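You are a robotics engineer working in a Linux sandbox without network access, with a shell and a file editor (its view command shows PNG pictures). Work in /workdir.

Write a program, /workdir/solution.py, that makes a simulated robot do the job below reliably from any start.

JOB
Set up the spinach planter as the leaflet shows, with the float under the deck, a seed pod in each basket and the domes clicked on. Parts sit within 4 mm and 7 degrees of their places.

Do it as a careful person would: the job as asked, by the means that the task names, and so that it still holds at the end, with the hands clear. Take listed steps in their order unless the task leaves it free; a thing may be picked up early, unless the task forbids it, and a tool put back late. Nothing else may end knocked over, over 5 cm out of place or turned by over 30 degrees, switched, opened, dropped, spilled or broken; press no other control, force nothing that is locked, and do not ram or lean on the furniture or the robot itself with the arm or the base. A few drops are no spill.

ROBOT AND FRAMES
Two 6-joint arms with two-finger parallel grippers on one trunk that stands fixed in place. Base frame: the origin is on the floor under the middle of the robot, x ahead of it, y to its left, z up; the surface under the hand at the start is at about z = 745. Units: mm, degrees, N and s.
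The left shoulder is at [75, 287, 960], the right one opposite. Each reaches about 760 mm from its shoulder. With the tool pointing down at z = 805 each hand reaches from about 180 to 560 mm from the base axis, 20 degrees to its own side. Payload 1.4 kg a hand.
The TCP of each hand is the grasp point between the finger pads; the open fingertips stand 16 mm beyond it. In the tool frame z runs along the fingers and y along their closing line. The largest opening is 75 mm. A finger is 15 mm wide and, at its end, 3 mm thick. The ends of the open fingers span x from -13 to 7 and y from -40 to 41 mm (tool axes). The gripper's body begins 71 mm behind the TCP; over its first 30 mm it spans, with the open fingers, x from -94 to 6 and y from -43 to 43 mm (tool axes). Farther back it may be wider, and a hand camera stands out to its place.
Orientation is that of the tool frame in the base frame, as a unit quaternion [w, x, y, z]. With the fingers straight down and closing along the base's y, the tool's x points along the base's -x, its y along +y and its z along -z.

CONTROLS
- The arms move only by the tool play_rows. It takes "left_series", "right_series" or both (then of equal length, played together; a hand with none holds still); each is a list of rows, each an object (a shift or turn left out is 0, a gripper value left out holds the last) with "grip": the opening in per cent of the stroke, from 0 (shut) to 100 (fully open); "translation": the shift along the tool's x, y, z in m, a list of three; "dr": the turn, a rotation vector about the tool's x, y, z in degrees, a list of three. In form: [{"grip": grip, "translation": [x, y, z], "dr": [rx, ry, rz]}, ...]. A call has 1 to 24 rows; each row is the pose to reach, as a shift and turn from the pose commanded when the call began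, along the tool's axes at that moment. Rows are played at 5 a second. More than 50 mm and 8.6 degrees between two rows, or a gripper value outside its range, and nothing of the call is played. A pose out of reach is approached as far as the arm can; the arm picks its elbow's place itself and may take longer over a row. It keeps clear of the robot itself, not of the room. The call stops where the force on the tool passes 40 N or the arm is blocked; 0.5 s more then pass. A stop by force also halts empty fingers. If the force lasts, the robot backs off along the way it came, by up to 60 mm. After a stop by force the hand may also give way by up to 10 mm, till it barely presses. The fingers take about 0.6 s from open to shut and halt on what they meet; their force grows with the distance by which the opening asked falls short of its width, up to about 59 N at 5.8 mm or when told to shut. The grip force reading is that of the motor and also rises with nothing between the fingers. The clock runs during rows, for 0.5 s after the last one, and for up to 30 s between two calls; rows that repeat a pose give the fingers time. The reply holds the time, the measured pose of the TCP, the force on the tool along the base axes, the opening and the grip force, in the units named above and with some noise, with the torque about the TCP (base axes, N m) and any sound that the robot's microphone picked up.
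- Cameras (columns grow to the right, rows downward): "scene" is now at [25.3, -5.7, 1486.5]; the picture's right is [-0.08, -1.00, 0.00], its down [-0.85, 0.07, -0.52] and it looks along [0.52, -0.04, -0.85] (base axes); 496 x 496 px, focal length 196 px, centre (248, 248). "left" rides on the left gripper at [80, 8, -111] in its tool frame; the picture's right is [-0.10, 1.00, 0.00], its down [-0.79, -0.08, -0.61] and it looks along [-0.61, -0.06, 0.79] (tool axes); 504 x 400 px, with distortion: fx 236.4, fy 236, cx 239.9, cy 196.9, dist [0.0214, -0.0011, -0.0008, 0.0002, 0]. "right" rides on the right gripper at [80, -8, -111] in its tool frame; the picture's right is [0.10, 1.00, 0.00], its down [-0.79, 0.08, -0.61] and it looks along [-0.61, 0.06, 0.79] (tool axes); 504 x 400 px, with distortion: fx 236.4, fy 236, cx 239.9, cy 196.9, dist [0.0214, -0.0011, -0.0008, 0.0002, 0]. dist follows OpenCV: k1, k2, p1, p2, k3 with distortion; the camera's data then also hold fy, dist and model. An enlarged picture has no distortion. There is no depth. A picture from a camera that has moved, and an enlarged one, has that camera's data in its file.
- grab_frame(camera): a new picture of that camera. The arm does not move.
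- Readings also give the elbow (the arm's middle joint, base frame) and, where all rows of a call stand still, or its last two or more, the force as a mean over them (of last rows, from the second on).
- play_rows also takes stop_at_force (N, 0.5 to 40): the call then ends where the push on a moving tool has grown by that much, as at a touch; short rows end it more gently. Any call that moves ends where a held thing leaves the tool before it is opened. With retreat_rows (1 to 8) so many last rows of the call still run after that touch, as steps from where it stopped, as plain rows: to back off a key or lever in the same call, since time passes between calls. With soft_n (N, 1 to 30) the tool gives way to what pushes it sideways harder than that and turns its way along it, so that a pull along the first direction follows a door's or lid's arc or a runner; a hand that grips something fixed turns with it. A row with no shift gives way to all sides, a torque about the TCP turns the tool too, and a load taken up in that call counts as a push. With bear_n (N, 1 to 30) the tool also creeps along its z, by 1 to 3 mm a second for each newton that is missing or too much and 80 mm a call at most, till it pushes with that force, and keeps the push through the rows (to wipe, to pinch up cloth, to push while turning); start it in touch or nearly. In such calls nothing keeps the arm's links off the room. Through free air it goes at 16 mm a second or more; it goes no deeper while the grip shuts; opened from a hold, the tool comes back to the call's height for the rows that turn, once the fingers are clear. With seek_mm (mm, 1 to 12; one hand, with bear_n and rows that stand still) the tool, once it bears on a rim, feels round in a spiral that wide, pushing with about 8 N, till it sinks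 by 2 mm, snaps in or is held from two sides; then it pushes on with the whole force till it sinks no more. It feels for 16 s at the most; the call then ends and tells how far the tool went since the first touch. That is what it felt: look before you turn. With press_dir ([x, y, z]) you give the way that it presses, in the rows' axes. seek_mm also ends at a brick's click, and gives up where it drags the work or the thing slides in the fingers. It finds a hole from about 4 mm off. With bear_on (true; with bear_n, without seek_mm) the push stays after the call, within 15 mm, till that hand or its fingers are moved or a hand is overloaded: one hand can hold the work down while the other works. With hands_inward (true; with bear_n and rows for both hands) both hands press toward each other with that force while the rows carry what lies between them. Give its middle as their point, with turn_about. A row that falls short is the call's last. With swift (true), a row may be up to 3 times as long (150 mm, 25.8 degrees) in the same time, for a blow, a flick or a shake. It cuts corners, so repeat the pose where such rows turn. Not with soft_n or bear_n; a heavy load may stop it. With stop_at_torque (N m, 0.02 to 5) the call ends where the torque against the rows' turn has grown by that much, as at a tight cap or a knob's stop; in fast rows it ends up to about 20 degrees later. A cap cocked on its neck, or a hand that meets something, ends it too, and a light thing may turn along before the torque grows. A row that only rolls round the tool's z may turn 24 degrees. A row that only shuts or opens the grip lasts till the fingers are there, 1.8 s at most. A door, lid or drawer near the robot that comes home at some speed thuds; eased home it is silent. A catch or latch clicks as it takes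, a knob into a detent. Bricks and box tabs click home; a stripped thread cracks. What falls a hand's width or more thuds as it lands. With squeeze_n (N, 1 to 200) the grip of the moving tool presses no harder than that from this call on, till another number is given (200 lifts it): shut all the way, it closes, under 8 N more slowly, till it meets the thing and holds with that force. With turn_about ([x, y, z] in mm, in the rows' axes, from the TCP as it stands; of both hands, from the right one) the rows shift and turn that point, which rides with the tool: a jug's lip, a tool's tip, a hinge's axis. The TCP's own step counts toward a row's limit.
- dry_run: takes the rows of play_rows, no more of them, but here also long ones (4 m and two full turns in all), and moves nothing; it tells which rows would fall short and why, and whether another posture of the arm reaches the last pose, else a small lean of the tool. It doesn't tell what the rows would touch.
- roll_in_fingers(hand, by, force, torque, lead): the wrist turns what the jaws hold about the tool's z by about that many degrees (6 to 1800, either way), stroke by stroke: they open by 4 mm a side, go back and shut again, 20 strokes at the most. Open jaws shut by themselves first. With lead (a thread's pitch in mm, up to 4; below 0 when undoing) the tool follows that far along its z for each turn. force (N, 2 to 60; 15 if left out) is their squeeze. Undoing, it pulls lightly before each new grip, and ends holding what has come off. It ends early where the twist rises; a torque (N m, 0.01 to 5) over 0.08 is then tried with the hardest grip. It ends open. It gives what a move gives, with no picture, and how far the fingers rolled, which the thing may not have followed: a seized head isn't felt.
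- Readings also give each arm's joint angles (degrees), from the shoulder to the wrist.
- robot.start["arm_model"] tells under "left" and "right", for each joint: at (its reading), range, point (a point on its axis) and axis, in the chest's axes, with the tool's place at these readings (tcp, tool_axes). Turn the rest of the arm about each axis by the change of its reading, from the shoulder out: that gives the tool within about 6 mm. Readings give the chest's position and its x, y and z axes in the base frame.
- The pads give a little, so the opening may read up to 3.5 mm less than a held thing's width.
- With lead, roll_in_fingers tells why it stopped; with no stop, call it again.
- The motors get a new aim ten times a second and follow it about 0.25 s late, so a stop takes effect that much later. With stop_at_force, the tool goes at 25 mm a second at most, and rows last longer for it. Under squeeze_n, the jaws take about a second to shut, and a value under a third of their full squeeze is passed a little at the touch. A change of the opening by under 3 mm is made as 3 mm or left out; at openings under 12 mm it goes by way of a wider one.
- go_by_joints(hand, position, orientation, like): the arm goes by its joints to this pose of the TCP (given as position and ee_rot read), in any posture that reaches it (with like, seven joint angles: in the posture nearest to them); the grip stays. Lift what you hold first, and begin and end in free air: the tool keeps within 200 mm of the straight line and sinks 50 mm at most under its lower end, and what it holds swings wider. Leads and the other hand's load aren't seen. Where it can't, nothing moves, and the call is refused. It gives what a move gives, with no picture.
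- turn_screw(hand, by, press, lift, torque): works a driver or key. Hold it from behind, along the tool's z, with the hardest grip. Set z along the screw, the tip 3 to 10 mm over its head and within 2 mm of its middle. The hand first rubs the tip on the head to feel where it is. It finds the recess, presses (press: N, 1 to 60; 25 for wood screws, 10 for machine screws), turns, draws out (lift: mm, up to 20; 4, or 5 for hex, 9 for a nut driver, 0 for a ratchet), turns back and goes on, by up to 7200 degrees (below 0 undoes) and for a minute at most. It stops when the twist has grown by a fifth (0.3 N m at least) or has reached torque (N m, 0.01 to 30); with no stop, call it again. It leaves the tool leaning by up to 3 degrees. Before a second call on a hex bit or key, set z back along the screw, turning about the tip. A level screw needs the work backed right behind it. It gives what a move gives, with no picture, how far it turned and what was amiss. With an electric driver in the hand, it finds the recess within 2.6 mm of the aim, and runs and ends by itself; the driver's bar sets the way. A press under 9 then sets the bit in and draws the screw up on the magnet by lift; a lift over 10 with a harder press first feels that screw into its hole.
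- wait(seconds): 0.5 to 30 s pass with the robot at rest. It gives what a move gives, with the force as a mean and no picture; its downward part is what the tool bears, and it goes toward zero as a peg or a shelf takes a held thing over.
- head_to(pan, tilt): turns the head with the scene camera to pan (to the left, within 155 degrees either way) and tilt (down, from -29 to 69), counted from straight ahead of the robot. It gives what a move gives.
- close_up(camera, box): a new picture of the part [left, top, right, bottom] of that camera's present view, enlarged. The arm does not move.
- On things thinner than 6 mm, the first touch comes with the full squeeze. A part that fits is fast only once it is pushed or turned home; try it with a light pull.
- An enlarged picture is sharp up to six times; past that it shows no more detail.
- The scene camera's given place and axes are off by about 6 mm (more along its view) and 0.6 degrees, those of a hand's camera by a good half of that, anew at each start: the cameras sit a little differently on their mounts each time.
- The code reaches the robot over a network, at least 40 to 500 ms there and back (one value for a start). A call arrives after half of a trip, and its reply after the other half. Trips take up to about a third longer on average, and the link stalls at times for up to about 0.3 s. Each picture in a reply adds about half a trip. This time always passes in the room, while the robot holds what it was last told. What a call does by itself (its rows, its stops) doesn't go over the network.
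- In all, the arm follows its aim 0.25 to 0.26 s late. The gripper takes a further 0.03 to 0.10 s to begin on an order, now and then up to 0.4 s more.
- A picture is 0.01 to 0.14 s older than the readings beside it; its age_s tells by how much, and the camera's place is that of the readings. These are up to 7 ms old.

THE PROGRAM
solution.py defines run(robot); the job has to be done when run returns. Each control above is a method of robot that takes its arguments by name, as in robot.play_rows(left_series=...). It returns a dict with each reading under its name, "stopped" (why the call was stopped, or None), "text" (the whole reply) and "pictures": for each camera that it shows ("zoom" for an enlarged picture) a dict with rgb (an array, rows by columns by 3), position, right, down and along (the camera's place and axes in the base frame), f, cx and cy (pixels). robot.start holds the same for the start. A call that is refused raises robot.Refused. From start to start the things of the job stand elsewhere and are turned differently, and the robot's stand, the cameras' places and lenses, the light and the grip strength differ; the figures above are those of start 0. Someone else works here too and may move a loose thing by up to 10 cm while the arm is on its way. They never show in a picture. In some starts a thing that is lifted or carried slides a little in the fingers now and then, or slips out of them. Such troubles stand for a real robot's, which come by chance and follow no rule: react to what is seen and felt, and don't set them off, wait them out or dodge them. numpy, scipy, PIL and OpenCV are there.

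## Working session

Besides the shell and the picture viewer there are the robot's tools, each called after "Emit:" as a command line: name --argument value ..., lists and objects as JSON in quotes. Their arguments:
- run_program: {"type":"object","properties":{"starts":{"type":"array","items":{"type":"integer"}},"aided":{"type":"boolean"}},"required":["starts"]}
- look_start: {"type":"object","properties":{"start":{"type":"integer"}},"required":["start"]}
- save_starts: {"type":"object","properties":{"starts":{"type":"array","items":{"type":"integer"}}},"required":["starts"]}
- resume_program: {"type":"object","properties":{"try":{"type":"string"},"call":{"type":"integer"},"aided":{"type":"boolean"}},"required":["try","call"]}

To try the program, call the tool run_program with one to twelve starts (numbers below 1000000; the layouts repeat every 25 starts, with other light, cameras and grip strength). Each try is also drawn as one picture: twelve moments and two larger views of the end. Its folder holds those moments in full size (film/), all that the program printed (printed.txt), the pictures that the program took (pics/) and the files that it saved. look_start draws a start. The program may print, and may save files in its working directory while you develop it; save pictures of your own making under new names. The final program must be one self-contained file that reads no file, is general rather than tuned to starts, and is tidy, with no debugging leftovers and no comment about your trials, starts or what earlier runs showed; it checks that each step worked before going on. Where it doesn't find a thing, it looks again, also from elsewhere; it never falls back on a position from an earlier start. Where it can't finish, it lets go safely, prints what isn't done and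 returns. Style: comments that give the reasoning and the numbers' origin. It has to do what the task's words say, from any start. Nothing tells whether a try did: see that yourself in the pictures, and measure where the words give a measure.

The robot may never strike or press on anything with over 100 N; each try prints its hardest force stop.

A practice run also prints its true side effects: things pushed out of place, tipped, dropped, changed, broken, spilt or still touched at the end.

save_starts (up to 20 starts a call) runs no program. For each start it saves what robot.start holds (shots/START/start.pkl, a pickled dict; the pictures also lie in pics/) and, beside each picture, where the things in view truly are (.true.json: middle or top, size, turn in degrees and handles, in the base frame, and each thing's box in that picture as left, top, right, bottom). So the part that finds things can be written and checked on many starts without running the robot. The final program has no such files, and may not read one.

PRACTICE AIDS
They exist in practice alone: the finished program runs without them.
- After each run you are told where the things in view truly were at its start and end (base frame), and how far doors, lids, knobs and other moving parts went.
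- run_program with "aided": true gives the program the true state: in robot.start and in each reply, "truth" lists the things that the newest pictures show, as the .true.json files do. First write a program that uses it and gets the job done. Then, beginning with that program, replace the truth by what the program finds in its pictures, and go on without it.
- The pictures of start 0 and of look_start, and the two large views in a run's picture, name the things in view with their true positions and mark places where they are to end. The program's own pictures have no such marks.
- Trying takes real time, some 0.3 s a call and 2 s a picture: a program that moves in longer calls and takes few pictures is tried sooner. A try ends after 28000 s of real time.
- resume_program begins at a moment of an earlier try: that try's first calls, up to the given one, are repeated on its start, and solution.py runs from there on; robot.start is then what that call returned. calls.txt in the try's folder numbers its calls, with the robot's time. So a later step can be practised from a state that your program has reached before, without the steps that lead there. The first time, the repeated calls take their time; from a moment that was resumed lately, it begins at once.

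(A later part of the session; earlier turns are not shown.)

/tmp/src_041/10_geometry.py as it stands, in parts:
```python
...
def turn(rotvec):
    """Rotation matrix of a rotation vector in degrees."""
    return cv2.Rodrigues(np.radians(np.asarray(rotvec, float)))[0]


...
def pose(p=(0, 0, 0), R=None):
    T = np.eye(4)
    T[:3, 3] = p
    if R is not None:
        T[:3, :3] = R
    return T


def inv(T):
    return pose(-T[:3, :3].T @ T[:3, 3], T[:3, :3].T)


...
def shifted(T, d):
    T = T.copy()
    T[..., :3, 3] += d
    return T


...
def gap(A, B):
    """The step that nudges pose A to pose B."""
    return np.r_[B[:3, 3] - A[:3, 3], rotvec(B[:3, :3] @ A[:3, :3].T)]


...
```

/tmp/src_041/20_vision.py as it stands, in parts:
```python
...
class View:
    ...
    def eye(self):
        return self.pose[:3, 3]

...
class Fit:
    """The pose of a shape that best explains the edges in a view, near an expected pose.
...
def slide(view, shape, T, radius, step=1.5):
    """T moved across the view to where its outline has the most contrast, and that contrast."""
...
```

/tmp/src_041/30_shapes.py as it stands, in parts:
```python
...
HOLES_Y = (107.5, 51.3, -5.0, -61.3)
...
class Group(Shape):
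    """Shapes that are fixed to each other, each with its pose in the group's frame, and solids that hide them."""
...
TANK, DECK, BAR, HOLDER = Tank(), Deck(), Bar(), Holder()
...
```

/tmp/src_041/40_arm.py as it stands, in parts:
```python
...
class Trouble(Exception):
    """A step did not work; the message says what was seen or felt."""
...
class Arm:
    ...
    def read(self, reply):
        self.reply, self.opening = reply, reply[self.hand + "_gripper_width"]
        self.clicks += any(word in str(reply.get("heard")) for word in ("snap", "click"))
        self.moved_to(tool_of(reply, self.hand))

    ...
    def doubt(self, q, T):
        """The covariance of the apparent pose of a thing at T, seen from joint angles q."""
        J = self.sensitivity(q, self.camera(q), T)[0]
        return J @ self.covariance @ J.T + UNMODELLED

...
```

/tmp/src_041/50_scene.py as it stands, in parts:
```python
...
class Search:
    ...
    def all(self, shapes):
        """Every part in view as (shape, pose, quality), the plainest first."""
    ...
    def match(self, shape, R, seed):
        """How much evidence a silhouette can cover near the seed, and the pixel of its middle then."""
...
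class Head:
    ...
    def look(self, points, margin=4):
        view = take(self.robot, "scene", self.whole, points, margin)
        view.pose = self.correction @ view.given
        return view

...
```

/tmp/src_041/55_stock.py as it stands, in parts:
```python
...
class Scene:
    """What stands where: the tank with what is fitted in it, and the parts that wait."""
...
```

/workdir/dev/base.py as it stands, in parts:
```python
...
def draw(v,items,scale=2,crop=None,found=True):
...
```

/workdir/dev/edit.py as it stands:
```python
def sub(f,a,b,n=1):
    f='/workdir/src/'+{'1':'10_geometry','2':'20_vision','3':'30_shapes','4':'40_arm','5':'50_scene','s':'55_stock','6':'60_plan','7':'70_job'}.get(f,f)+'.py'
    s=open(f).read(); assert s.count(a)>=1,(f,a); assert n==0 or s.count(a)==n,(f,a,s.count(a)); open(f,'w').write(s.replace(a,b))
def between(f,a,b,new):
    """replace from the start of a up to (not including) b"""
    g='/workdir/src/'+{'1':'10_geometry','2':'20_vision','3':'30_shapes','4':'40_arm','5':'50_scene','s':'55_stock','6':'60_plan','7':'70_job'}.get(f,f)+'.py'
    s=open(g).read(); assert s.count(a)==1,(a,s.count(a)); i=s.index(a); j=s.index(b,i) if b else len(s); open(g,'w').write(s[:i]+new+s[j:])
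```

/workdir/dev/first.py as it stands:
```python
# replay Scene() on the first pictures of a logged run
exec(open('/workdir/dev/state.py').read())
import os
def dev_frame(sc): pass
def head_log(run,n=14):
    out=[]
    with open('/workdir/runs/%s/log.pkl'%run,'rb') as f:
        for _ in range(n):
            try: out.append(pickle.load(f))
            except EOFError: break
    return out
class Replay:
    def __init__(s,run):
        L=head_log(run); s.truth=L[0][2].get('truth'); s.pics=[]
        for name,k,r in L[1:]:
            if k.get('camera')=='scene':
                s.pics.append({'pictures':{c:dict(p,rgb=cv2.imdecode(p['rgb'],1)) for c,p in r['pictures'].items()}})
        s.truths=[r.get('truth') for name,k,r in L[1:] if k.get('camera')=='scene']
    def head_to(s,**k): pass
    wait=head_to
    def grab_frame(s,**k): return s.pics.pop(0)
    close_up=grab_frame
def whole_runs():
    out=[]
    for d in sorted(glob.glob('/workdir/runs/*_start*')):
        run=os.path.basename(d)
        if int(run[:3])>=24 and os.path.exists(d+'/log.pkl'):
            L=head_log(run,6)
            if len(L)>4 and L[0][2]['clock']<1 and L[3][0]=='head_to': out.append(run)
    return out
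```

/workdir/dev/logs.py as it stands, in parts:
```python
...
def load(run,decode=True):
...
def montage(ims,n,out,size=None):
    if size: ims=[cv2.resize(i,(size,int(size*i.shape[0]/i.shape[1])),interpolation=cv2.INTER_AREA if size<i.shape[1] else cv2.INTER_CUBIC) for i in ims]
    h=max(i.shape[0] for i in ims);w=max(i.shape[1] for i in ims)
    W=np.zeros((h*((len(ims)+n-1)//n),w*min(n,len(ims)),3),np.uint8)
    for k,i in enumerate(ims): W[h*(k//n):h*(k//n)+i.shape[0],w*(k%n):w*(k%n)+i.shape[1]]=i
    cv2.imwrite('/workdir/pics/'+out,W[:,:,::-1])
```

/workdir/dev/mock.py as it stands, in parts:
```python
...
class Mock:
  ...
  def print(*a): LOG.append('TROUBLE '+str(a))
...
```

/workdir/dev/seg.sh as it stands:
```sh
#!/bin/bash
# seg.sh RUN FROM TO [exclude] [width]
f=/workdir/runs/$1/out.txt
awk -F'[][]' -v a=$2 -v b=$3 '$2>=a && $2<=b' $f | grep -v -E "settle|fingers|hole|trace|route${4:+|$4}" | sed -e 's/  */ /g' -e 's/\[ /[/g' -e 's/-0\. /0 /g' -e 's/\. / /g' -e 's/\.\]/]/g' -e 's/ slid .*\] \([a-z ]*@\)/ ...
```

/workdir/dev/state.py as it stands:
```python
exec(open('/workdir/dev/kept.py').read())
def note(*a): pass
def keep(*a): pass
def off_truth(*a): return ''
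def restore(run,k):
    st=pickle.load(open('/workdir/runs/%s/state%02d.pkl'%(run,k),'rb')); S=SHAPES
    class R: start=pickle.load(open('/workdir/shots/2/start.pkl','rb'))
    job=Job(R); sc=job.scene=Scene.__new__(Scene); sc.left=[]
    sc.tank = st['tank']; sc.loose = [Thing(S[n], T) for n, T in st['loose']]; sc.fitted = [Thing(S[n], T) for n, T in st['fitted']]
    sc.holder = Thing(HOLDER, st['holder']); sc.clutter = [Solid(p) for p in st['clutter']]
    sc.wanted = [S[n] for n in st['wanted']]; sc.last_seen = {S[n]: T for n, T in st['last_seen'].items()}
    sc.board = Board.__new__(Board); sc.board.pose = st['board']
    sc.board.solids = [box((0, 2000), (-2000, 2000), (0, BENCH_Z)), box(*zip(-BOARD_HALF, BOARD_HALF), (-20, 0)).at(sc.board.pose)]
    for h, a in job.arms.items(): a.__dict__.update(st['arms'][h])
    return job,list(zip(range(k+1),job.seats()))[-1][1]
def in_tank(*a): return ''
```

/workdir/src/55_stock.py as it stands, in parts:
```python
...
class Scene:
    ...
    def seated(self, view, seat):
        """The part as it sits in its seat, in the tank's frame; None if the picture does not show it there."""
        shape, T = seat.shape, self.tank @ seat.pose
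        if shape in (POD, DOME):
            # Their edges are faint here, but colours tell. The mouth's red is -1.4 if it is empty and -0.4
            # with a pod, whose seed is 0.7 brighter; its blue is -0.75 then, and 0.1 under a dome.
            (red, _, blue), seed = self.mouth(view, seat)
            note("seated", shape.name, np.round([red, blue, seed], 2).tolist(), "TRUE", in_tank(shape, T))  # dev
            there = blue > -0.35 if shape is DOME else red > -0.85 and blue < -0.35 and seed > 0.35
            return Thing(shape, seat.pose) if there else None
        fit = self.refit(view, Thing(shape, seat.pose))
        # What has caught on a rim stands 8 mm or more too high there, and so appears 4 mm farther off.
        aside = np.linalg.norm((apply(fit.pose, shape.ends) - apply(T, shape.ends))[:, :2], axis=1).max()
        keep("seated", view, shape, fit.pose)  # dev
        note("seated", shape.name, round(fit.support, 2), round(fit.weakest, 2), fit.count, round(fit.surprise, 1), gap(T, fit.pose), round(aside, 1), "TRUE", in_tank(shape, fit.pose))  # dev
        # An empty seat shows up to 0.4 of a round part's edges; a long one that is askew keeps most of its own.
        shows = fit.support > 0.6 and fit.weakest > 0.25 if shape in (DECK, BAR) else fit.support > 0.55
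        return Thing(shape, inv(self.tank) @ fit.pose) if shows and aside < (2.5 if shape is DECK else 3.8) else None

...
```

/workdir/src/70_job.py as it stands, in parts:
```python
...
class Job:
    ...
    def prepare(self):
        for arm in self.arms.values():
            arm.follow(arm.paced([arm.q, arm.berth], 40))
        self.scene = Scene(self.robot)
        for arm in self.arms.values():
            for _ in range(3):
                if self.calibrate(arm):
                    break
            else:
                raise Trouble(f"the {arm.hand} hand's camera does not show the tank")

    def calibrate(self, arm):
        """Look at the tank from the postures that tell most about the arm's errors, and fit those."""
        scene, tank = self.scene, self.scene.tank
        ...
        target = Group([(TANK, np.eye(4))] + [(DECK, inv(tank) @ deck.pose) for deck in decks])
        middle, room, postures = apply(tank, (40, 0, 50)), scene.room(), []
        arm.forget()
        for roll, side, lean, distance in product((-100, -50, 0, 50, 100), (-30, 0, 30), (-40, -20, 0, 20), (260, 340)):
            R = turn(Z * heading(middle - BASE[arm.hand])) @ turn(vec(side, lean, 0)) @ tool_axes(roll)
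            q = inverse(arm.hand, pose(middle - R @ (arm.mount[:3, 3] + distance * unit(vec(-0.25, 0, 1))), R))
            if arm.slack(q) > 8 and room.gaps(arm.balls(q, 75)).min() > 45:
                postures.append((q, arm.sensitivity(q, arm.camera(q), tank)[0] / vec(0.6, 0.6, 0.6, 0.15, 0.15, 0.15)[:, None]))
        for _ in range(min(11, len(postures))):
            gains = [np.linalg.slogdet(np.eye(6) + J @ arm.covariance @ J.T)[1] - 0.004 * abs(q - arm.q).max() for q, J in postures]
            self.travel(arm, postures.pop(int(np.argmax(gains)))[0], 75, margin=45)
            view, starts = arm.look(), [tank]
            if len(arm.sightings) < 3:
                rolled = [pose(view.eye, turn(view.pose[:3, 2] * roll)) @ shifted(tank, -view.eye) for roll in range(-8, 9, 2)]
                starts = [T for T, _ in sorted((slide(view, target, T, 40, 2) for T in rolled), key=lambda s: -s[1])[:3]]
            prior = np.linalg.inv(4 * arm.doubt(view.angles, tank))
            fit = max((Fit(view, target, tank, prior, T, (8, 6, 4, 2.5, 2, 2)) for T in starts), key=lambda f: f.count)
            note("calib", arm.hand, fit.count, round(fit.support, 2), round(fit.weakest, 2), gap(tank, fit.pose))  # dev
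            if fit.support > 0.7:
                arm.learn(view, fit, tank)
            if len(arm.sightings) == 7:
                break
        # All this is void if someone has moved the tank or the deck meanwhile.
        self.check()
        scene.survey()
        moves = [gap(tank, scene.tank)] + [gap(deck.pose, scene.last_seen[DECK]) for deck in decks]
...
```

```bash
cd /workdir; cat > /tmp/cs.py <<'E'
import re,glob,numpy as np
R=[]
for f in sorted(glob.glob('/workdir/runs/0[34]*/out.txt')):
    n={}
    for l in open(f):
        m=re.match(r'\[(\d+)\] calib (\w+) (\d+) ([\d.]+) ([\d.]+) \[(.*)\]',l)
        if m:
            n[m[2]]=n.get(m[2],0)+1; R.append((f.split('/')[-2],int(m[1]),m[2],n[m[2]],int(m[3]),float(m[4]),float(m[5]),np.array(m[6].split(),float)))
R=[r for r in R if 'start121' not in r[0]]
A=np.array([r[3:7] for r in R]); print(len(A))
for k in (1,2,3,4): m=A[:,0]==k; print(k,np.percentile(A[m,2],[0,2,10,50]),np.percentile(A[m,3],[0,2,10,50]))
for r in R:
    if r[5]<0.8 or r[6]<0.5: print(*r)
G=np.array([r[7] for r in R if r[3]==1]); print(G.std(0),abs(G).max(0))
E
python3 /tmp/cs.py | cut -c1-120 | head -50; sed -n 1,48p src/40_arm.py; sed -n 74,176p src/40_arm.py
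```

```text
1083
1 [0.82   0.8306 0.87   0.945 ] [0.38   0.4806 0.553  0.75  ]
2 [0.66 0.71 0.77 0.86] [0.23   0.2906 0.473  0.66  ]
3 [0.72   0.7506 0.85   0.91  ] [0.23   0.3812 0.543  0.66  ]
4 [0.7    0.7806 0.85   0.96  ] [0.33   0.4706 0.54   0.83  ]
032_start30 12 left 1 297 0.87 0.48 [-2.8 -8.6 -1.7 -0.8 -2.8 -0.9]
032_start30 26 left 7 315 0.83 0.47 [ 0.2  1.  -1.  -0.2  0.   0. ]
033_start26 14 left 2 283 0.78 0.49 [-7.3 -2.   2.8  0.1  1.  -0.4]
033_start26 21 left 5 309 0.82 0.49 [ 0.6  1.   0.5 -0.   0.1 -0.1]
033_start26 35 right 2 295 0.68 0.29 [-10.8   2.7  -1.7  -0.5   0.2  -0.1]
033_start26 37 right 3 279 0.76 0.43 [-11.5   3.8  -0.2  -0.4   0.3  -0. ]
033_start26 45 right 7 357 0.8 0.49 [ 0.3 -0.1 -0.6  0.1 -0.1 -0. ]
033_start39 22 left 5 255 0.78 0.48 [-0.5 -0.9  1.4  0.   0.1 -0. ]
033_start39 24 left 6 235 0.85 0.42 [-0.1  0.8 -0.4  0.1  0.1 -0. ]
033_start39 34 right 1 389 0.85 0.49 [ 7.  -8.3 -2.8 -1.5 -1.4  4.3]
033_start39 36 right 2 281 0.71 0.36 [-4.4  3.8  2.4 -0.1 -0.  -0.1]
033_start39 43 right 5 290 0.79 0.43 [-0.6 -1.4  0.3 -0.   0.1  0. ]
033_start42 25 left 6 268 0.78 0.53 [-0.2  1.2 -0.1 -0.   0.  -0. ]
033_start58 20 left 4 318 0.77 0.53 [-1.4  1.7 -1.8 -0.2 -0.1 -0.2]
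033_start58 35 right 2 310 0.77 0.38 [-7.1  4.9  1.8 -0.1 -0.5 -0.3]
033_start58 41 right 4 299 0.81 0.48 [-3.2  1.3  0.6 -0.1  0.3  0.2]
033_start58 43 right 5 282 0.81 0.49 [-0.9  0.6  1.2  0.  -0.   0.1]
033_start59 18 left 3 279 0.81 0.45 [-0.6 -1.8  0.2  0.1 -0.3  0.3]
033_start59 20 left 4 329 0.88 0.47 [-2.4 -2.   0.3  0.1  0.2 -0.2]
033_start60 42 right 5 321 0.79 0.61 [-1.3 -0.3 -0.7 -0.   0.2 -0. ]
033_start60 44 right 6 343 0.86 0.49 [ 0.7 -0.5 -0.1  0.1 -0.1 -0.1]
033_start66 12 left 1 337 0.87 0.42 [-2.6  1.9 -6.6  0.7 -1.4 -1.6]
033_start66 20 left 5 332 0.83 0.44 [-0.4  0.1 -0.5 -0.   0.   0.1]
033_start66 22 left 6 356 0.94 0.38 [ 0.3 -0.5  0.  -0.  -0.1 -0.1]
033_start66 24 left 7 292 0.78 0.39 [-0.5 -0.1 -0.8  0.1  0.  -0. ]
033_start66 35 right 2 352 0.77 0.41 [-9.4  2.2  4.5  0.5 -0.1  0.2]
033_start66 43 right 6 299 0.77 0.47 [ 0.1 -0.2  0.3  0.   0.1  0.1]
033_start66 45 right 7 299 0.72 0.39 [ 0.8 -0.2  0.   0.  -0.1 -0. ]
034_start61 16 left 2 307 0.7 0.43 [ 1.3  4.1 -3.6  0.3  0.4 -0.3]
034_start61 25 left 6 281 0.71 0.34 [0.5 0.9 0.2 0.1 0.  0.1]
034_start61 27 left 7 237 0.7 0.39 [ 0.3  0.6  0.1 -0.1  0.  -0.1]
034_start61 30 left 8 351 0.76 0.46 [ 0.6 -0.2 -0.7 -0.1 -0.1 -0. ]
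034_start61 39 right 2 293 0.72 0.3 [-3.8  0.7  6.6 -0.1 -0.7 -0.1]
034_start61 45 right 4 235 0.79 0.51 [ 0.6 -0.4  0.6 -0.   0.2 -0.1]
034_start63 21 left 5 311 0.82 0.48 [-1.3 -0.2 -0.6 -0.1  0.2 -0.2]
034_start64 24 left 6 243 0.9 0.48 [-0.3  0.4 -0.3  0.  -0.  -0.1]
034_start64 42 right 4 274 0.7 0.35 [-0.8  0.1 -0.1  0.  -0.  -0.1]
034_start64 44 right 5 217 0.66 0.27 [-1.2 -0.1  0.4 -0.1  0.4 -0.1]
034_start64 46 right 6 327 0.72 0.43 [-0.1  0.1 -0.2  0.   0.  -0.1]
034_start64 50 right 8 223 0.83 0.32 [-1.   0.6  0.6 -0.1  0.1  0. ]
034_start65 15 left 2 336 0.78 0.55 [-0.1  1.9 -3.9  0.8 -0.5  0.2]
034_start65 44 right 6 147 0.8 0.29 [ 1.2 -1.6  2.5  0.  -0.1 -0.1]
034_start67 15 left 2 298 0.71 0.45 [ 3.4 -7.   4.1 -0.5 -0.5  0.2]
034_start67 20 left 4 301 0.78 0.62 [-1.3  0.2 -0.9  0.1  0.  -0.1]
034_start67 26 left 7 243 0.7 0.45 [-0.4  0.8  0.1 -0.2  0.  -0.1]


# ---------------------------------------------------------------------------
# One arm: where its hand truly is, and how to bring it somewhere
# ---------------------------------------------------------------------------
FRICTION = vec(0.30, 0.65, 0.50, 0.38, 0.45, 0.42)  # degrees by which each joint stops short of its aim
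BACKLASH = 0.15  # degrees by which the arm trails the base motor; gravity takes up the other joints' play
LEAD = FRICTION + vec(BACKLASH, 0, 0, 0, 0, 0)
STIFFNESS = np.radians(vec(80, 80, 80, 10, 10, 10))  # N m per degree between aim and angle, from force readings
# Rough link masses (frame, centre, kg); they only give the shape of the sag, whose size is fitted.
MASSES = ((1, (0, 0, 132), 1.47), (2, (-50, 0, 125), 1.0), (3, (0, 0, 40), 0.47), (4, (0, 0, 20), 0.4),
          (5, (5, 0, 70), 0.7))
# The errors that are fitted at each start, as (usual value, spread): six joint offsets, the base's
# shift and tilt, the camera's shift and tilt on its mount, and the give of joints 2 to 5 per N m.
ERRORS = np.array([(0, 0.8), (0.6, 0.6), (0, 0.6), (0, 3), (0, 2), (0, 3),
                   (0, 15), (0, 12), (3, 5), (0, 0.3), (-0.7, 0.3), (0, 0.6),
                   (0, 4), (0, 4), (0, 4), (0, 0.35), (0, 0.35), (0, 0.35),
                   (0.03, 0.015), (0.005, 0.015), (0.3, 0.15), (0.5, 0.3)])
UNMODELLED = np.diag(vec(0.4, 0.4, 0.4, 0.05, 0.05, 0.05) ** 2)  # what that model leaves, mm and degrees
# The links as rows of balls: (frame, from, to, radius).
LINKS = ((1, (0, 0, 175), (0, 0, 264), 50), (2, (-60, 0, 30), (-60, 0, 245), 42),
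         (3, (0, 0, 37), (0, 0, 74), 40), (3, (-72, 0, 72), (-35, 0, 72), 37))


class Trouble(Exception):
    """A step did not work; the message says what was seen or felt."""


class BadGrip(Trouble):
    """A part cannot be seated as it sits in the fingers."""


class Caught(Trouble):
    """A part did not go down into its seat."""


def jacobian(hand, q):
    """Tool shift (mm) and turn (rad) per radian of each joint, and gravity's torque on each (N m)."""
    frames = links(hand, q)
    axes = np.array([f[:3, k] for f, k in zip(frames, (2, 1, 1, 1, 0, 2))])
    origins = np.array([f[:3, 3] for f in frames[:6]])
    torque = np.zeros(6)
    for k, centre, mass in MASSES:
        arm = apply(frames[k], centre) - origins[:k + 1]
        torque[:k + 1] += 9.81e-3 * mass * (axes[:k + 1, 1] * arm[:, 0] - axes[:k + 1, 0] * arm[:, 1])
    return np.vstack([np.cross(axes, frames[6][:3, 3] - origins).T, axes.T]), torque


        self.read(robot.start)

    # -- the true pose ------------------------------------------------------
    def forget(self):
        self.errors, self.covariance, self.sightings = ERRORS[:, 0].copy(), np.diag(ERRORS[:, 1] ** 2), []
        self.local = np.eye(4)  # a further correction, which holds near one posture only

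    def footing(self, errors):
        base = pose(BASE[self.hand])
        return self.local @ nudged(base, errors[6:12]) @ inv(base)

    @staticmethod
    def sag(errors, torque):
        return np.r_[0, errors[18:22], 0] * torque + vec(0, 0, 0, 0.09, 0.09, 0) * np.tanh(torque / 0.05)

    def model(self, q, errors=None, torque=None):
        e = self.errors if errors is None else errors
        torque = jacobian(self.hand, q)[1] if torque is None else torque
        return self.footing(e) @ forward(self.hand, q + e[:6] + self.sag(e, torque))

    def camera(self, q, errors=None, torque=None):
        e = self.errors if errors is None else errors
        return self.model(q, e, torque) @ nudged(self.mount, e[12:18])

    @property
    def angles(self):
        return np.r_[self.base_angle, self.q[1:]]

    @property
    def tool(self):
        return self.model(self.angles)

    def roughly(self, T):
        """The joint angles for one tool pose or many, but for the sag of about half a degree."""
        return inverse(self.hand, inv(self.footing(self.errors)) @ T) - self.errors[:6]

    @property
    def limits(self):
        """The joints' ranges hold for the motors' angles and for the true ones."""
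        return LOWEST - np.minimum(self.errors[:6], 0), HIGHEST - np.maximum(self.errors[:6], 0)

    def slack(self, q):
        """How many degrees the nearest joint is from the end of its range."""
        low, high = self.limits
        return np.nan_to_num(np.minimum(q - low, high - q).min(-1), nan=-99.0)

    def strain(self, q):
        """A cost for postures near the end of a joint's range or with a nearly straight elbow."""
        free = self.slack(q)
        return np.where(free < 2, np.inf, np.maximum(10 - free, 0) / 5 + np.maximum(40 - np.nan_to_num(q[..., 2]), 0) / 20)

    def solve(self, T, excess=0.0):
        """The joint angles that truly bring the tool to T, or near it if no joint lacks over `excess` degrees."""
        q = self.roughly(T)
        if self.slack(q) < -excess:
            raise Trouble(f"the {self.hand} hand cannot reach {T[:3, 3].round()}")
        q = np.clip(q, *self.limits)
        return q - self.sag(self.errors, jacobian(self.hand, q)[1])

    @property
    def berth(self):
        """The posture out of the scene camera's sight; a long part is held farther out, clear of the shoulder."""
        out = 15 * bool(self.held and self.held.shape in (DECK, BAR))
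        return vec(85 * SIDE[self.hand], out - 12, 100 - out, 80, 0, 0)

    @property
    def parked(self):
        return abs(self.q - self.berth).max() <= 3

    def read(self, reply):
        self.reply, self.opening = reply, reply[self.hand + "_gripper_width"]
        self.clicks += any(word in str(reply.get("heard")) for word in ("snap", "click"))
        self.moved_to(tool_of(reply, self.hand))

    def moved_to(self, T):
        q = inverse(self.hand, T)
        self.q = self.q if np.isnan(q).any() else q
        self.base_angle = float(np.clip(self.base_angle, self.q[0] - BACKLASH, self.q[0] + BACKLASH))

    def frames(self, q):
        return self.footing(self.errors) @ np.array(links(self.hand, q + self.errors[:6]))

    def link_balls(self, q):
        frames = self.frames(q)
        return np.vstack([balls_at(frames[k], np.linspace((*a, r), (*b, r), 5)) for k, a, b, r in LINKS])

    def balls(self, q, opening, loaded=True):
        """The room that the arm, its hand and what it holds take up at these joint angles."""
        tool = self.frames(q)[6]
        held = [balls_at(tool @ self.held.pose, self.held.shape.balls)] if loaded and self.held else []
        return np.vstack([self.link_balls(q), balls_at(tool, hand_balls(round(opening)))] + held)

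    def solids(self):
        """The arm and its hand as solids."""
        frames, hand = self.frames(self.angles), hand_solids(self.opening) + HAND_BACK
        solids = [box((a[0] - r, b[0] + r), (-r, r), (a[2] - r, b[2] + r)).at(frames[k]) for k, a, b, r in LINKS]
        return solids + [solid.at(self.tool) for solid in hand]

    def burden(self):
        return placed(self.held.shape, self.tool @ self.held.pose) if self.held else []

    # -- the hand camera and the calibration --------------------------------
    def look(self, points=None, margin=25):
```

```bash
cd /workdir; cat > /tmp/c1.py <<'E'
exec(open('/workdir/dev/first.py').read())
run='041_start121'
L=load(run,False)
R=Replay(run); sc=Scene(R)
class Rob: start=dict(L[0][2],pictures={c:dict(p,rgb=cv2.imdecode(p['rgb'],1)) for c,p in L[0][2]['pictures'].items()})
def view_at(n,arm):
    p=dict(list(L[n][2]['pictures'].values())[0]); p['rgb']=cv2.imdecode(p['rgb'],1)
    class Q:
        def grab_frame(s,camera): return {'pictures':{camera:p}}
    arm.robot=Q(); arm.read(L[n-1][2]); return arm.look()
arm=Arm(Rob,'right'); tank=sc.tank
decks=[t for t in sc.loose if t.shape is DECK]
target=Group([(TANK,np.eye(4))]+[(DECK,inv(tank)@d.pose) for d in decks])
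ims=[]
for n in (34,37):
    view=view_at(n,arm)
    rolled = [pose(view.eye, turn(view.pose[:3, 2] * roll)) @ shifted(tank, -view.eye) for roll in range(-8, 9, 2)]
    prior = np.linalg.inv(4 * arm.doubt(view.angles, tank))
    for rad in (40,60):
        S=sorted((slide(view, target, T, rad, 2) for T in rolled), key=lambda s: -s[1])
        F=[Fit(view, target, tank, prior, T, (8, 6, 4, 2.5, 2, 2)) for T,_ in S]
        print(n,rad,[(round(s[1],2),f.count,round(f.support,2),round(f.weakest,2),round(f.surprise)) for s,f in zip(S,F)])
        f=max(F[:3],key=lambda f:f.count); print(gap(tank,f.pose))
    ims+=[draw(view,[(target,tank)],1),draw(view,[(target,f.pose)],1)]
montage(ims,2,'a.png')
E
python3 /tmp/c1.py
```

```text
34 40 [(0.54, 201, 0.77, 0.21, 6), (0.53, 201, 0.77, 0.21, 6), (0.45, 201, 0.77, 0.21, 6), (0.42, 201, 0.77, 0.21, 6), (0.32, 290, 0.98, 0.86, 1), (0.28, 201, 0.77, 0.21, 6), (0.24, 73, 0.23, 0.05, 2), (0.19, 54, 0.2, 0.07, 3), (0.17, 290, 0.98, 0.84, 1)]
[  7.79  44.64 -12.92  -2.3    2.3   -2.84]
34 60 [(0.54, 201, 0.77, 0.21, 6), (0.53, 201, 0.77, 0.21, 6), (0.45, 201, 0.77, 0.21, 6), (0.42, 201, 0.77, 0.21, 6), (0.32, 290, 0.98, 0.86, 1), (0.28, 201, 0.77, 0.21, 6), (0.26, 202, 0.77, 0.26, 6), (0.19, 54, 0.2, 0.07, 3), (0.17, 290, 0.98, 0.84, 1)]
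[  7.79  44.64 -12.92  -2.3    2.3   -2.84]
37 40 [(0.68, 381, 0.93, 0.73, 1), (0.65, 382, 0.93, 0.74, 1), (0.56, 381, 0.93, 0.73, 1), (0.53, 381, 0.93, 0.73, 1), (0.45, 381, 0.93, 0.73, 1), (0.39, 381, 0.93, 0.73, 1), (0.35, 381, 0.93, 0.73, 1), (0.29, 381, 0.93, 0.73, 1), (0.25, 342, 0.84, 0.09, 1)]
[ 14.87 -12.34 -10.27  -1.11   1.72  -2.8 ]
37 60 [(0.68, 381, 0.93, 0.73, 1), (0.65, 382, 0.93, 0.74, 1), (0.56, 381, 0.93, 0.73, 1), (0.53, 381, 0.93, 0.73, 1), (0.45, 381, 0.93, 0.73, 1), (0.39, 381, 0.93, 0.73, 1), (0.35, 381, 0.93, 0.73, 1), (0.29, 381, 0.93, 0.73, 1), (0.25, 342, 0.84, 0.09, 1)]
[ 14.87 -12.34 -10.27  -1.11   1.72  -2.8 ]
```

View /workdir/pics/a.png

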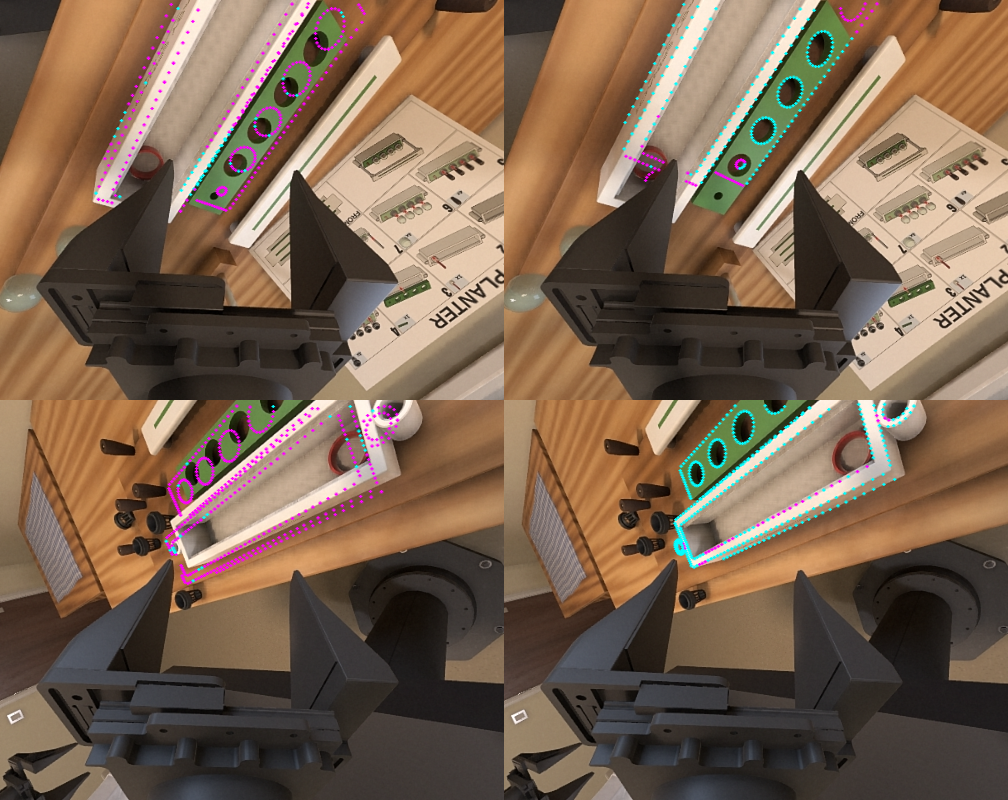

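```bash
cd /workdir; python3 - <<'E'
exec(open('/workdir/dev/edit.py').read())
sub('7','''            for _ in range(3):
                if self.calibrate(arm):
                    break
            else:
                raise Trouble(f"the {arm.hand} hand's camera does not show the tank")

    def calibrate(self, arm):
''','''            # Further rounds take every other posture, so that one misleading view cannot spoil them all.
            if not any(self.calibrate(arm, some) for some in (slice(None), slice(0, None, 2), slice(1, None, 2), slice(None))):
                raise Trouble(f"the {arm.hand} hand's camera does not show the tank")

    def calibrate(self, arm, some):
''')
sub('7','''        for _ in range(min(11, len(postures))):
''','''        postures = postures[some]
        for _ in range(min(11, len(postures))):
''')
sub('7','''                starts = [T for T, _ in sorted((slide(view, target, T, 40, 2) for T in rolled), key=lambda s: -s[1])[:3]]
''','''                starts = [slide(view, target, T, 40, 2)[0] for T in rolled]
''')
sub('7','''            fit = max((Fit(view, target, tank, prior, T, (8, 6, 4, 2.5, 2, 2)) for T in starts), key=lambda f: f.count)
''','''            for _ in range(2):  # the deck looks much the same one hole farther along, so that is tried too
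                fit = max((Fit(view, target, tank, prior, T, (8, 6, 4, 2.5, 2, 2)) for T in starts), key=lambda f: f.count)
                starts = [fit.pose @ pose(holes * (HOLES_Y[0] - HOLES_Y[1]) * Y) for holes in (0, -1, 1)]
''')
E
dev/seg.sh 041_start69 686 735 "survey" 170 | head -60;  grep -E "trace 38|long" runs/041_start69/out.txt | tail -22 | head -12 | cut -c1-150
```

```text
[688] seated post 0.89 0.78 40 0.4 [-0.5 -0.7 0 0 -0.1 0 ] 0.9 TRUE (([0 , -164.7, 120 ]), 0, -60.0)
[688] ===== 16 light bar cpu 123
[689] seated light bar 0.08 0.01 14 7.2 [-4.5 -0.1 -0.1 0 0 1.4] 8.5 TRUE (([194.9, -0.6, 19 ]), 0, -90.0)
[692] plan left 6.7 [569.2 13 788.6] tilt 0 q [-19 73 38 57 38 66] 68 hold [0 25 28] 40
[695] edges light bar 1.0 1.0 157 [-0.5 2.4 2.3 0.2 -0.2 0 ] light bar@[569 15 779] t0 ERR [0.8 0.7 2.9] t0
[695] again []
[695] plan left 5.4 [568.6 15.3 790.9] tilt 0 q [-22 75 32 58 37 63] 68 hold [0 0 28] 40
[697] edges light bar 1.0 1.0 146 [-0.1 0.9 -0.3 0 -0.1 0 ] light bar@[569 16 779] t0 ERR [0.7 1.6 2.6] t0
[697] again []
[697] plan left 4.8 [568.5 16.2 790.6] tilt 0 q [-21 75 33 58 37 63] 68 hold [0 0 28] 40
[699] close 1.0 1.0 143 0.2 [-0.2 0.2 0.4 -0.1 0.4 0 ] light bar@[568 16 779] t0 ERR [0.5 1.9 3 ] t0
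[700] reach [2.4 -0.7 2.3 0 -0.3 -0.2]
[704] grip [0.1 -0.4 0.3 0.4 0.3 0.1] width 47.7 48
[707] held 0.98 0.77 98 1.4 [0.7 -0.4 -0.1 -0.1 -1.1 -0.1] light bar@[371 13 1017] t1 ERR [-0.7 0.8 2.2] t1
[708] held 0.61 0.43 67 0.9 [-0.9 -0.3 2 -0.1 -0.2 0 ] light bar@[370 13 1019] t1 ERR [-1.7 0.7 4.4] t1
[708] place q [-33 17 77 64 33 51] (2.000000000000007, 65)
[714] held 0.55 0.37 60 0.5 [-1 -0.4 1.8 0 -0.1 0 ] light bar@[371 14 1002] t0 ERR [-1.7 1.5 4.2] t2
[714] lined [0.4 -0.4] 0.2
[716] held 0.68 0.55 71 0.9 [-0.6 -0.5 1.7 0 -0.1 0 ] light bar@[372 13 976] t0 ERR [-1.1 0.9 3.7] t1
[716] lower [0.8 0.3] [3.1, -1.3, 0.8] light bar@[373 13 974] t0 ERR [-0.3 1 2.3] t1
[722] seated light bar 0.59 0.38 108 3.2 [1.8 -1 0.1 0 0 0 ] 2.1 TRUE (([0.9, -0.9, 215 ]), 0, -90.0)
[725] PRINT no way to bring a light bar to its place; trying again
[726] seated light bar 0.58 0.38 106 3.3 [1.8 -1 0.1 0 0 0 ] 2.1 TRUE (([0.9, -0.9, 215 ]), 0, -90.0)
[729] PRINT no way to bring a light bar to its place; trying again
[730] seated light bar 0.58 0.38 105 3.3 [1.8 -1 0.1 0 0 0 ] 2.1 TRUE (([0.9, -0.9, 215 ]), 0, -90.0)
[733] PRINT no way to bring a light bar to its place; trying again
[734] seated light bar 0.58 0.38 105 3.3 [1.8 -1 0.1 0 0 0 ] 2.1 TRUE (([0.9, -0.9, 215 ]), 0, -90.0)
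[725] trace 38.0 0.63 0.54 114 [ 0.3  0.4  0.   0.  -0.  -0.1]
[729] trace 38.0 0.63 0.54 115 [ 0.  0.  0.  0. -0.  0.]
[733] trace 38.0 0.62 0.53 113 [-0. -0.  0.  0. -0. -0.]
[737] trace 38.0 0.63 0.53 114 [-0.  0.  0.  0. -0.  0.]
[741] trace 38.0 0.64 0.55 116 [-0.  0.  0.  0. -0. -0.]
[745] trace 38.0 0.63 0.54 115 [-0. -0.  0.  0. -0. -0.]
[749] trace 38.0 0.63 0.54 115 [-0.  0.  0. -0. -0. -0.]
[753] trace 38.0 0.64 0.54 116 [-0. -0.  0.  0. -0.  0.]
[757] trace 38.0 0.63 0.53 115 [-0. -0.  0. -0. -0. -0.]
[761] trace 38.0 0.63 0.54 114 [-0. -0.  0. -0. -0. -0.]
[765] trace 38.0 0.63 0.54 114 [ 0.  0.  0. -0. -0.  0.]
[769] trace 38.0 0.63 0.54 115 [-0. -0.  0.  0. -0. -0.]
```

```bash
cd /workdir; python3 - <<'E'
exec(open('/workdir/dev/edit.py').read())
sub('s','''        # An empty seat shows up to 0.4 of a round part's edges; a long one that is askew keeps most of its own.
        shows = fit.support > 0.6 and fit.weakest > 0.25 if''','''        # An empty seat shows up to 0.4 of a part's edges, and 0.15 of a long one's in its weakest direction.
        shows = fit.support > 0.45 and fit.weakest > 0.25 if''')
E
cat > /tmp/dst.py <<'E'
import re,glob,sys,numpy as np
for f in sorted(glob.glob('/workdir/runs/%s_*/out.txt'%sys.argv[1])):
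    L=open(f).read().split('\n'); run=f.split('/')[-2]; out=[]; seq=[]; wig=False
    for i,l in enumerate(L):
        m=re.match(r'\[(\d+)\] lower \[\s*([-\d.]+)\s+([-\d.]+)\s*\] \[(.*?)\] dome@\[\s*([-\d.]+)\s+([-\d.]+)\s+([-\d.]+)\s*\] t(\d+)(?: ERR \[(.*?)\] t(\d+))?',l)
        if m and float(m[7])>840: seq.append(m)
        if 'wiggled' in l and 'dome@' in l: wig=True
        s=re.match(r'\[(\d+)\] seated dome \[(.*?)\] TRUE (.*)',l)
        if s and len(seq)>1:
            t=re.match(r'\(\(\[(.*?)\]\), (\d+)',s[3])
            out.append('%s%s%s%s'%(seq[-2][3],'~' if wig else '>',seq[-1][3],' ASKEW@%s'%s[1] if t and int(t[2])>4 else '')); seq=[]; wig=False
    print(run,' | '.join(out))
E
python3 /tmp/dst.py 041; dev/seg.sh 041_start69 440 480 "survey|plan|bearings" 150
```

```text
041_start119 5.6~4.5 | 2.8>4.7 | 2.1>4.1 | 2.9>4.8
041_start121 
041_start21 4.7~4.6 | 2.2>4.3 | 2.8>4.7 | 2.4>4.2
041_start69 3.3~3.9 | 2.3>4. | 2.3>4.3 | 4.5~3.4 | 2.9>4.9
041_start71 4.5~4.3 | 1.5>3.4 | 2.>3.9 | 2.6>4.4
041_start74 1.8>3.7 | 2.6>4.5 | 3.4~5.3 | 4.2~6.2
041_start94 3.~4.8 | 2.9>4.9 | 2.3>4.3 | 7.1~8.8
041_start95 1.4>3. | 3.8~5.2 | 3.1~5.2 | 2.6>4.5
041_start96 1.2>3.1 | 2.7>2.8 | 2.2>4.2 | 1.7>3.6
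041_start97 3.>4.3 | 4.~4.3 | 0.7>2.3 | 2.2>4.3
041_start98 2.2>4. | 2.3>4.4 | 2.7>4.7 | 2.9>4.8
041_start99 4.1~3.6 | 3.3~5.4 | 5.5~5.2 | 5.~4.6
[442] lined [0.6 -3.1] 0.1
[443] SLIDE dome [-4.4 -1.7 -8.8] [366.0, 128.0, 861.0] 0
[443] lower [0.6 -1.4] [-2.4, -1.2, 0.0] dome@[373 64 869] t0 ERR [0.9 -57.1 8.3] t0
[444] lined [0.6 -1.4] 0.2
[445] SLIDE dome [-3.7 1.2 -5.6] [366.0, 128.0, 861.0] 0
[445] lower [1.4 2.3] [1.5, 1.2, 3.6] dome@[375 64 863] t0 ERR [2.7 -57.7 2 ] t0
[446] lower [1 4] [1.3, 0.8, 4.4] dome@[375 64 863] t0 ERR [2.5 -57.4 1.8] t0
[453] basket 0.51 [-1 1.4 0 -0.7 -0.4 0 ] (([0.1, 51.2, 65 ]), 0, 149.0)
[453] seated dome [0.10999999940395355, 0.05000000074505806, 0.029999999329447746] TRUE (([0 , 107.2, 104 ]), 0, 125.0)
[458] touch left [-34 28 88 61 -9 -63] [0.4 -0.9 3.9 -0.1 -0.2 -0.2] (([0 , 107.2, 104 ]), 0, 125.0)
[459] wiggled [0.2 -1.8 5.3 -0.6 -0.2 -0.2] None
[460] touch left [-34 27 89 61 -8 -63] [0.4 -2 2.8 -0.6 -0.2 -0.1] (([0 , 107.2, 104 ]), 0, 125.0)
[461] push 15 [0.1 -2 1.4 -0.5 0 0.1] [-1.0, -1.4, 18.0] dome@[372 65 861] t0 ERR [-0.1 -56.5 -0.2] t0
[462] push 18 [-0.2 -2 1 -0.6 0 -0.1] [-0.4, -2.8, 22.1] dome@[372 65 861] t0 ERR [-0.1 -56.5 -0.2] t0
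[463] push 21 [-1.3 -1.2 -0.5 -0.5 0.1 -0.3] [-2.5, -1.5, 23.8] dome@[372 65 861] t0 ERR [-0.1 -56.5 -0.2] t0
[464] push 24 [-0.5 -1.8 0.2 -0.6 0 0 ] [-2.4, 0.1, 24.9] dome@[372 65 861] t0 ERR [-0.1 -56.5 -0.2] t0
[465] push 27 [-2.4 -0.7 -4.5 -0.2 0.7 0 ] [-2.7, 0.3, 26.3] dome@[372 65 861] t0 ERR [-0.1 -56.5 -0.2] t0
[469] basket 0.52 [0.2 1.2 0 -1 -0.1 0 ] (([0.9, 51.1, 65 ]), 0, 150.0)
[469] seated dome [0.10999999940395355, 0.029999999329447746, 0.03999999910593033] TRUE (([-0.2, 107.1, 104 ]), 0, 125.0)
[475] touch left [-34 27 88 61 -9 -63] [-0.4 0.7 4.4 -0.1 -0.2 0.1] (([-0.2, 107.1, 104 ]), 0, 125.0)
[476] wiggled [-0.2 -1 5.8 -0.2 -0.4 -0.1] None
[477] touch left [-34 27 89 61 -8 -63] [-0.4 -1 3.2 -0.4 -0.1 -0.2] (([-0.2, 107.1, 104 ]), 0, 125.0)
```

```bash
cd /workdir && ls && wc -l src/*.py && diff -r src /tmp/src_041 | head -150
```

```text
__pycache__
build.sh
dev
pics
resume.sh
runs
shots
solution.py
src
src_old
start0
   160 src/10_geometry.py
   315 src/20_vision.py
   317 src/30_shapes.py
   333 src/40_arm.py
   346 src/50_scene.py
   251 src/55_stock.py
   194 src/60_plan.py
   668 src/70_job.py
  2584 total
diff -r src/55_stock.py /tmp/src_041/55_stock.py
225,226c225,226
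<         # An empty seat shows up to 0.4 of a part's edges, and 0.15 of a long one's in its weakest direction.
<         shows = fit.support > 0.45 and fit.weakest > 0.25 if shape in (DECK, BAR) else fit.support > 0.55
---
>         # An empty seat shows up to 0.4 of a round part's edges; a long one that is askew keeps most of its own.
>         shows = fit.support > 0.6 and fit.weakest > 0.25 if shape in (DECK, BAR) else fit.support > 0.55
diff -r src/70_job.py /tmp/src_041/70_job.py
47,48c47,50
<             # Further rounds take every other posture, so that one misleading view cannot spoil them all.
<             if not any(self.calibrate(arm, some) for some in (slice(None), slice(0, None, 2), slice(1, None, 2), slice(None))):
---
>             for _ in range(3):
>                 if self.calibrate(arm):
>                     break
>             else:
51c53
<     def calibrate(self, arm, some):
---
>     def calibrate(self, arm):
63d64
<         postures = postures[some]
70c71
<                 starts = [slide(view, target, T, 40, 2)[0] for T in rolled]
---
>                 starts = [T for T, _ in sorted((slide(view, target, T, 40, 2) for T in rolled), key=lambda s: -s[1])[:3]]
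72,74c73
<             for _ in range(2):  # the deck looks much the same one hole farther along, so that is tried too
<                 fit = max((Fit(view, target, tank, prior, T, (8, 6, 4, 2.5, 2, 2)) for T in starts), key=lambda f: f.count)
<                 starts = [fit.pose @ pose(holes * (HOLES_Y[0] - HOLES_Y[1]) * Y) for holes in (0, -1, 1)]
---
>             fit = max((Fit(view, target, tank, prior, T, (8, 6, 4, 2.5, 2, 2)) for T in starts), key=lambda f: f.count)
```

```bash
cd /workdir && cat build.sh && ./build.sh dev && timeout 550 python3 dev/mock.py 2 2>&1 | tail -30
```

```text
#!/bin/bash
# build.sh exp.py  -> dev build with an experiment's run(); build.sh dev -> full program with log; build.sh final
cd /workdir
case $1 in
 final) cat src/*.py | grep -v '# dev$' | sed 's/  # final$//' > solution.py;;
 dev) cat src/*.py dev/harness.py | grep -v '# final$' > solution.py;;
 *) cat src/*.py dev/harness.py "$@" | grep -v '# final$' > solution.py;;
esac
python3 -m py_compile solution.py && wc -l solution.py; date
2689 solution.py
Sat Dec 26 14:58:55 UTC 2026
layout 2 [ 316. -130.  757.]
   | dome | meet [ 431.3 -116.8  940. ] [  3.1  14.  136.9 -35.3 -54.3  38.3] [ -31.    49.    83.4    1.6   62.  -108.1] hold [-0.  0. 17.] 40
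266 1989 63
```

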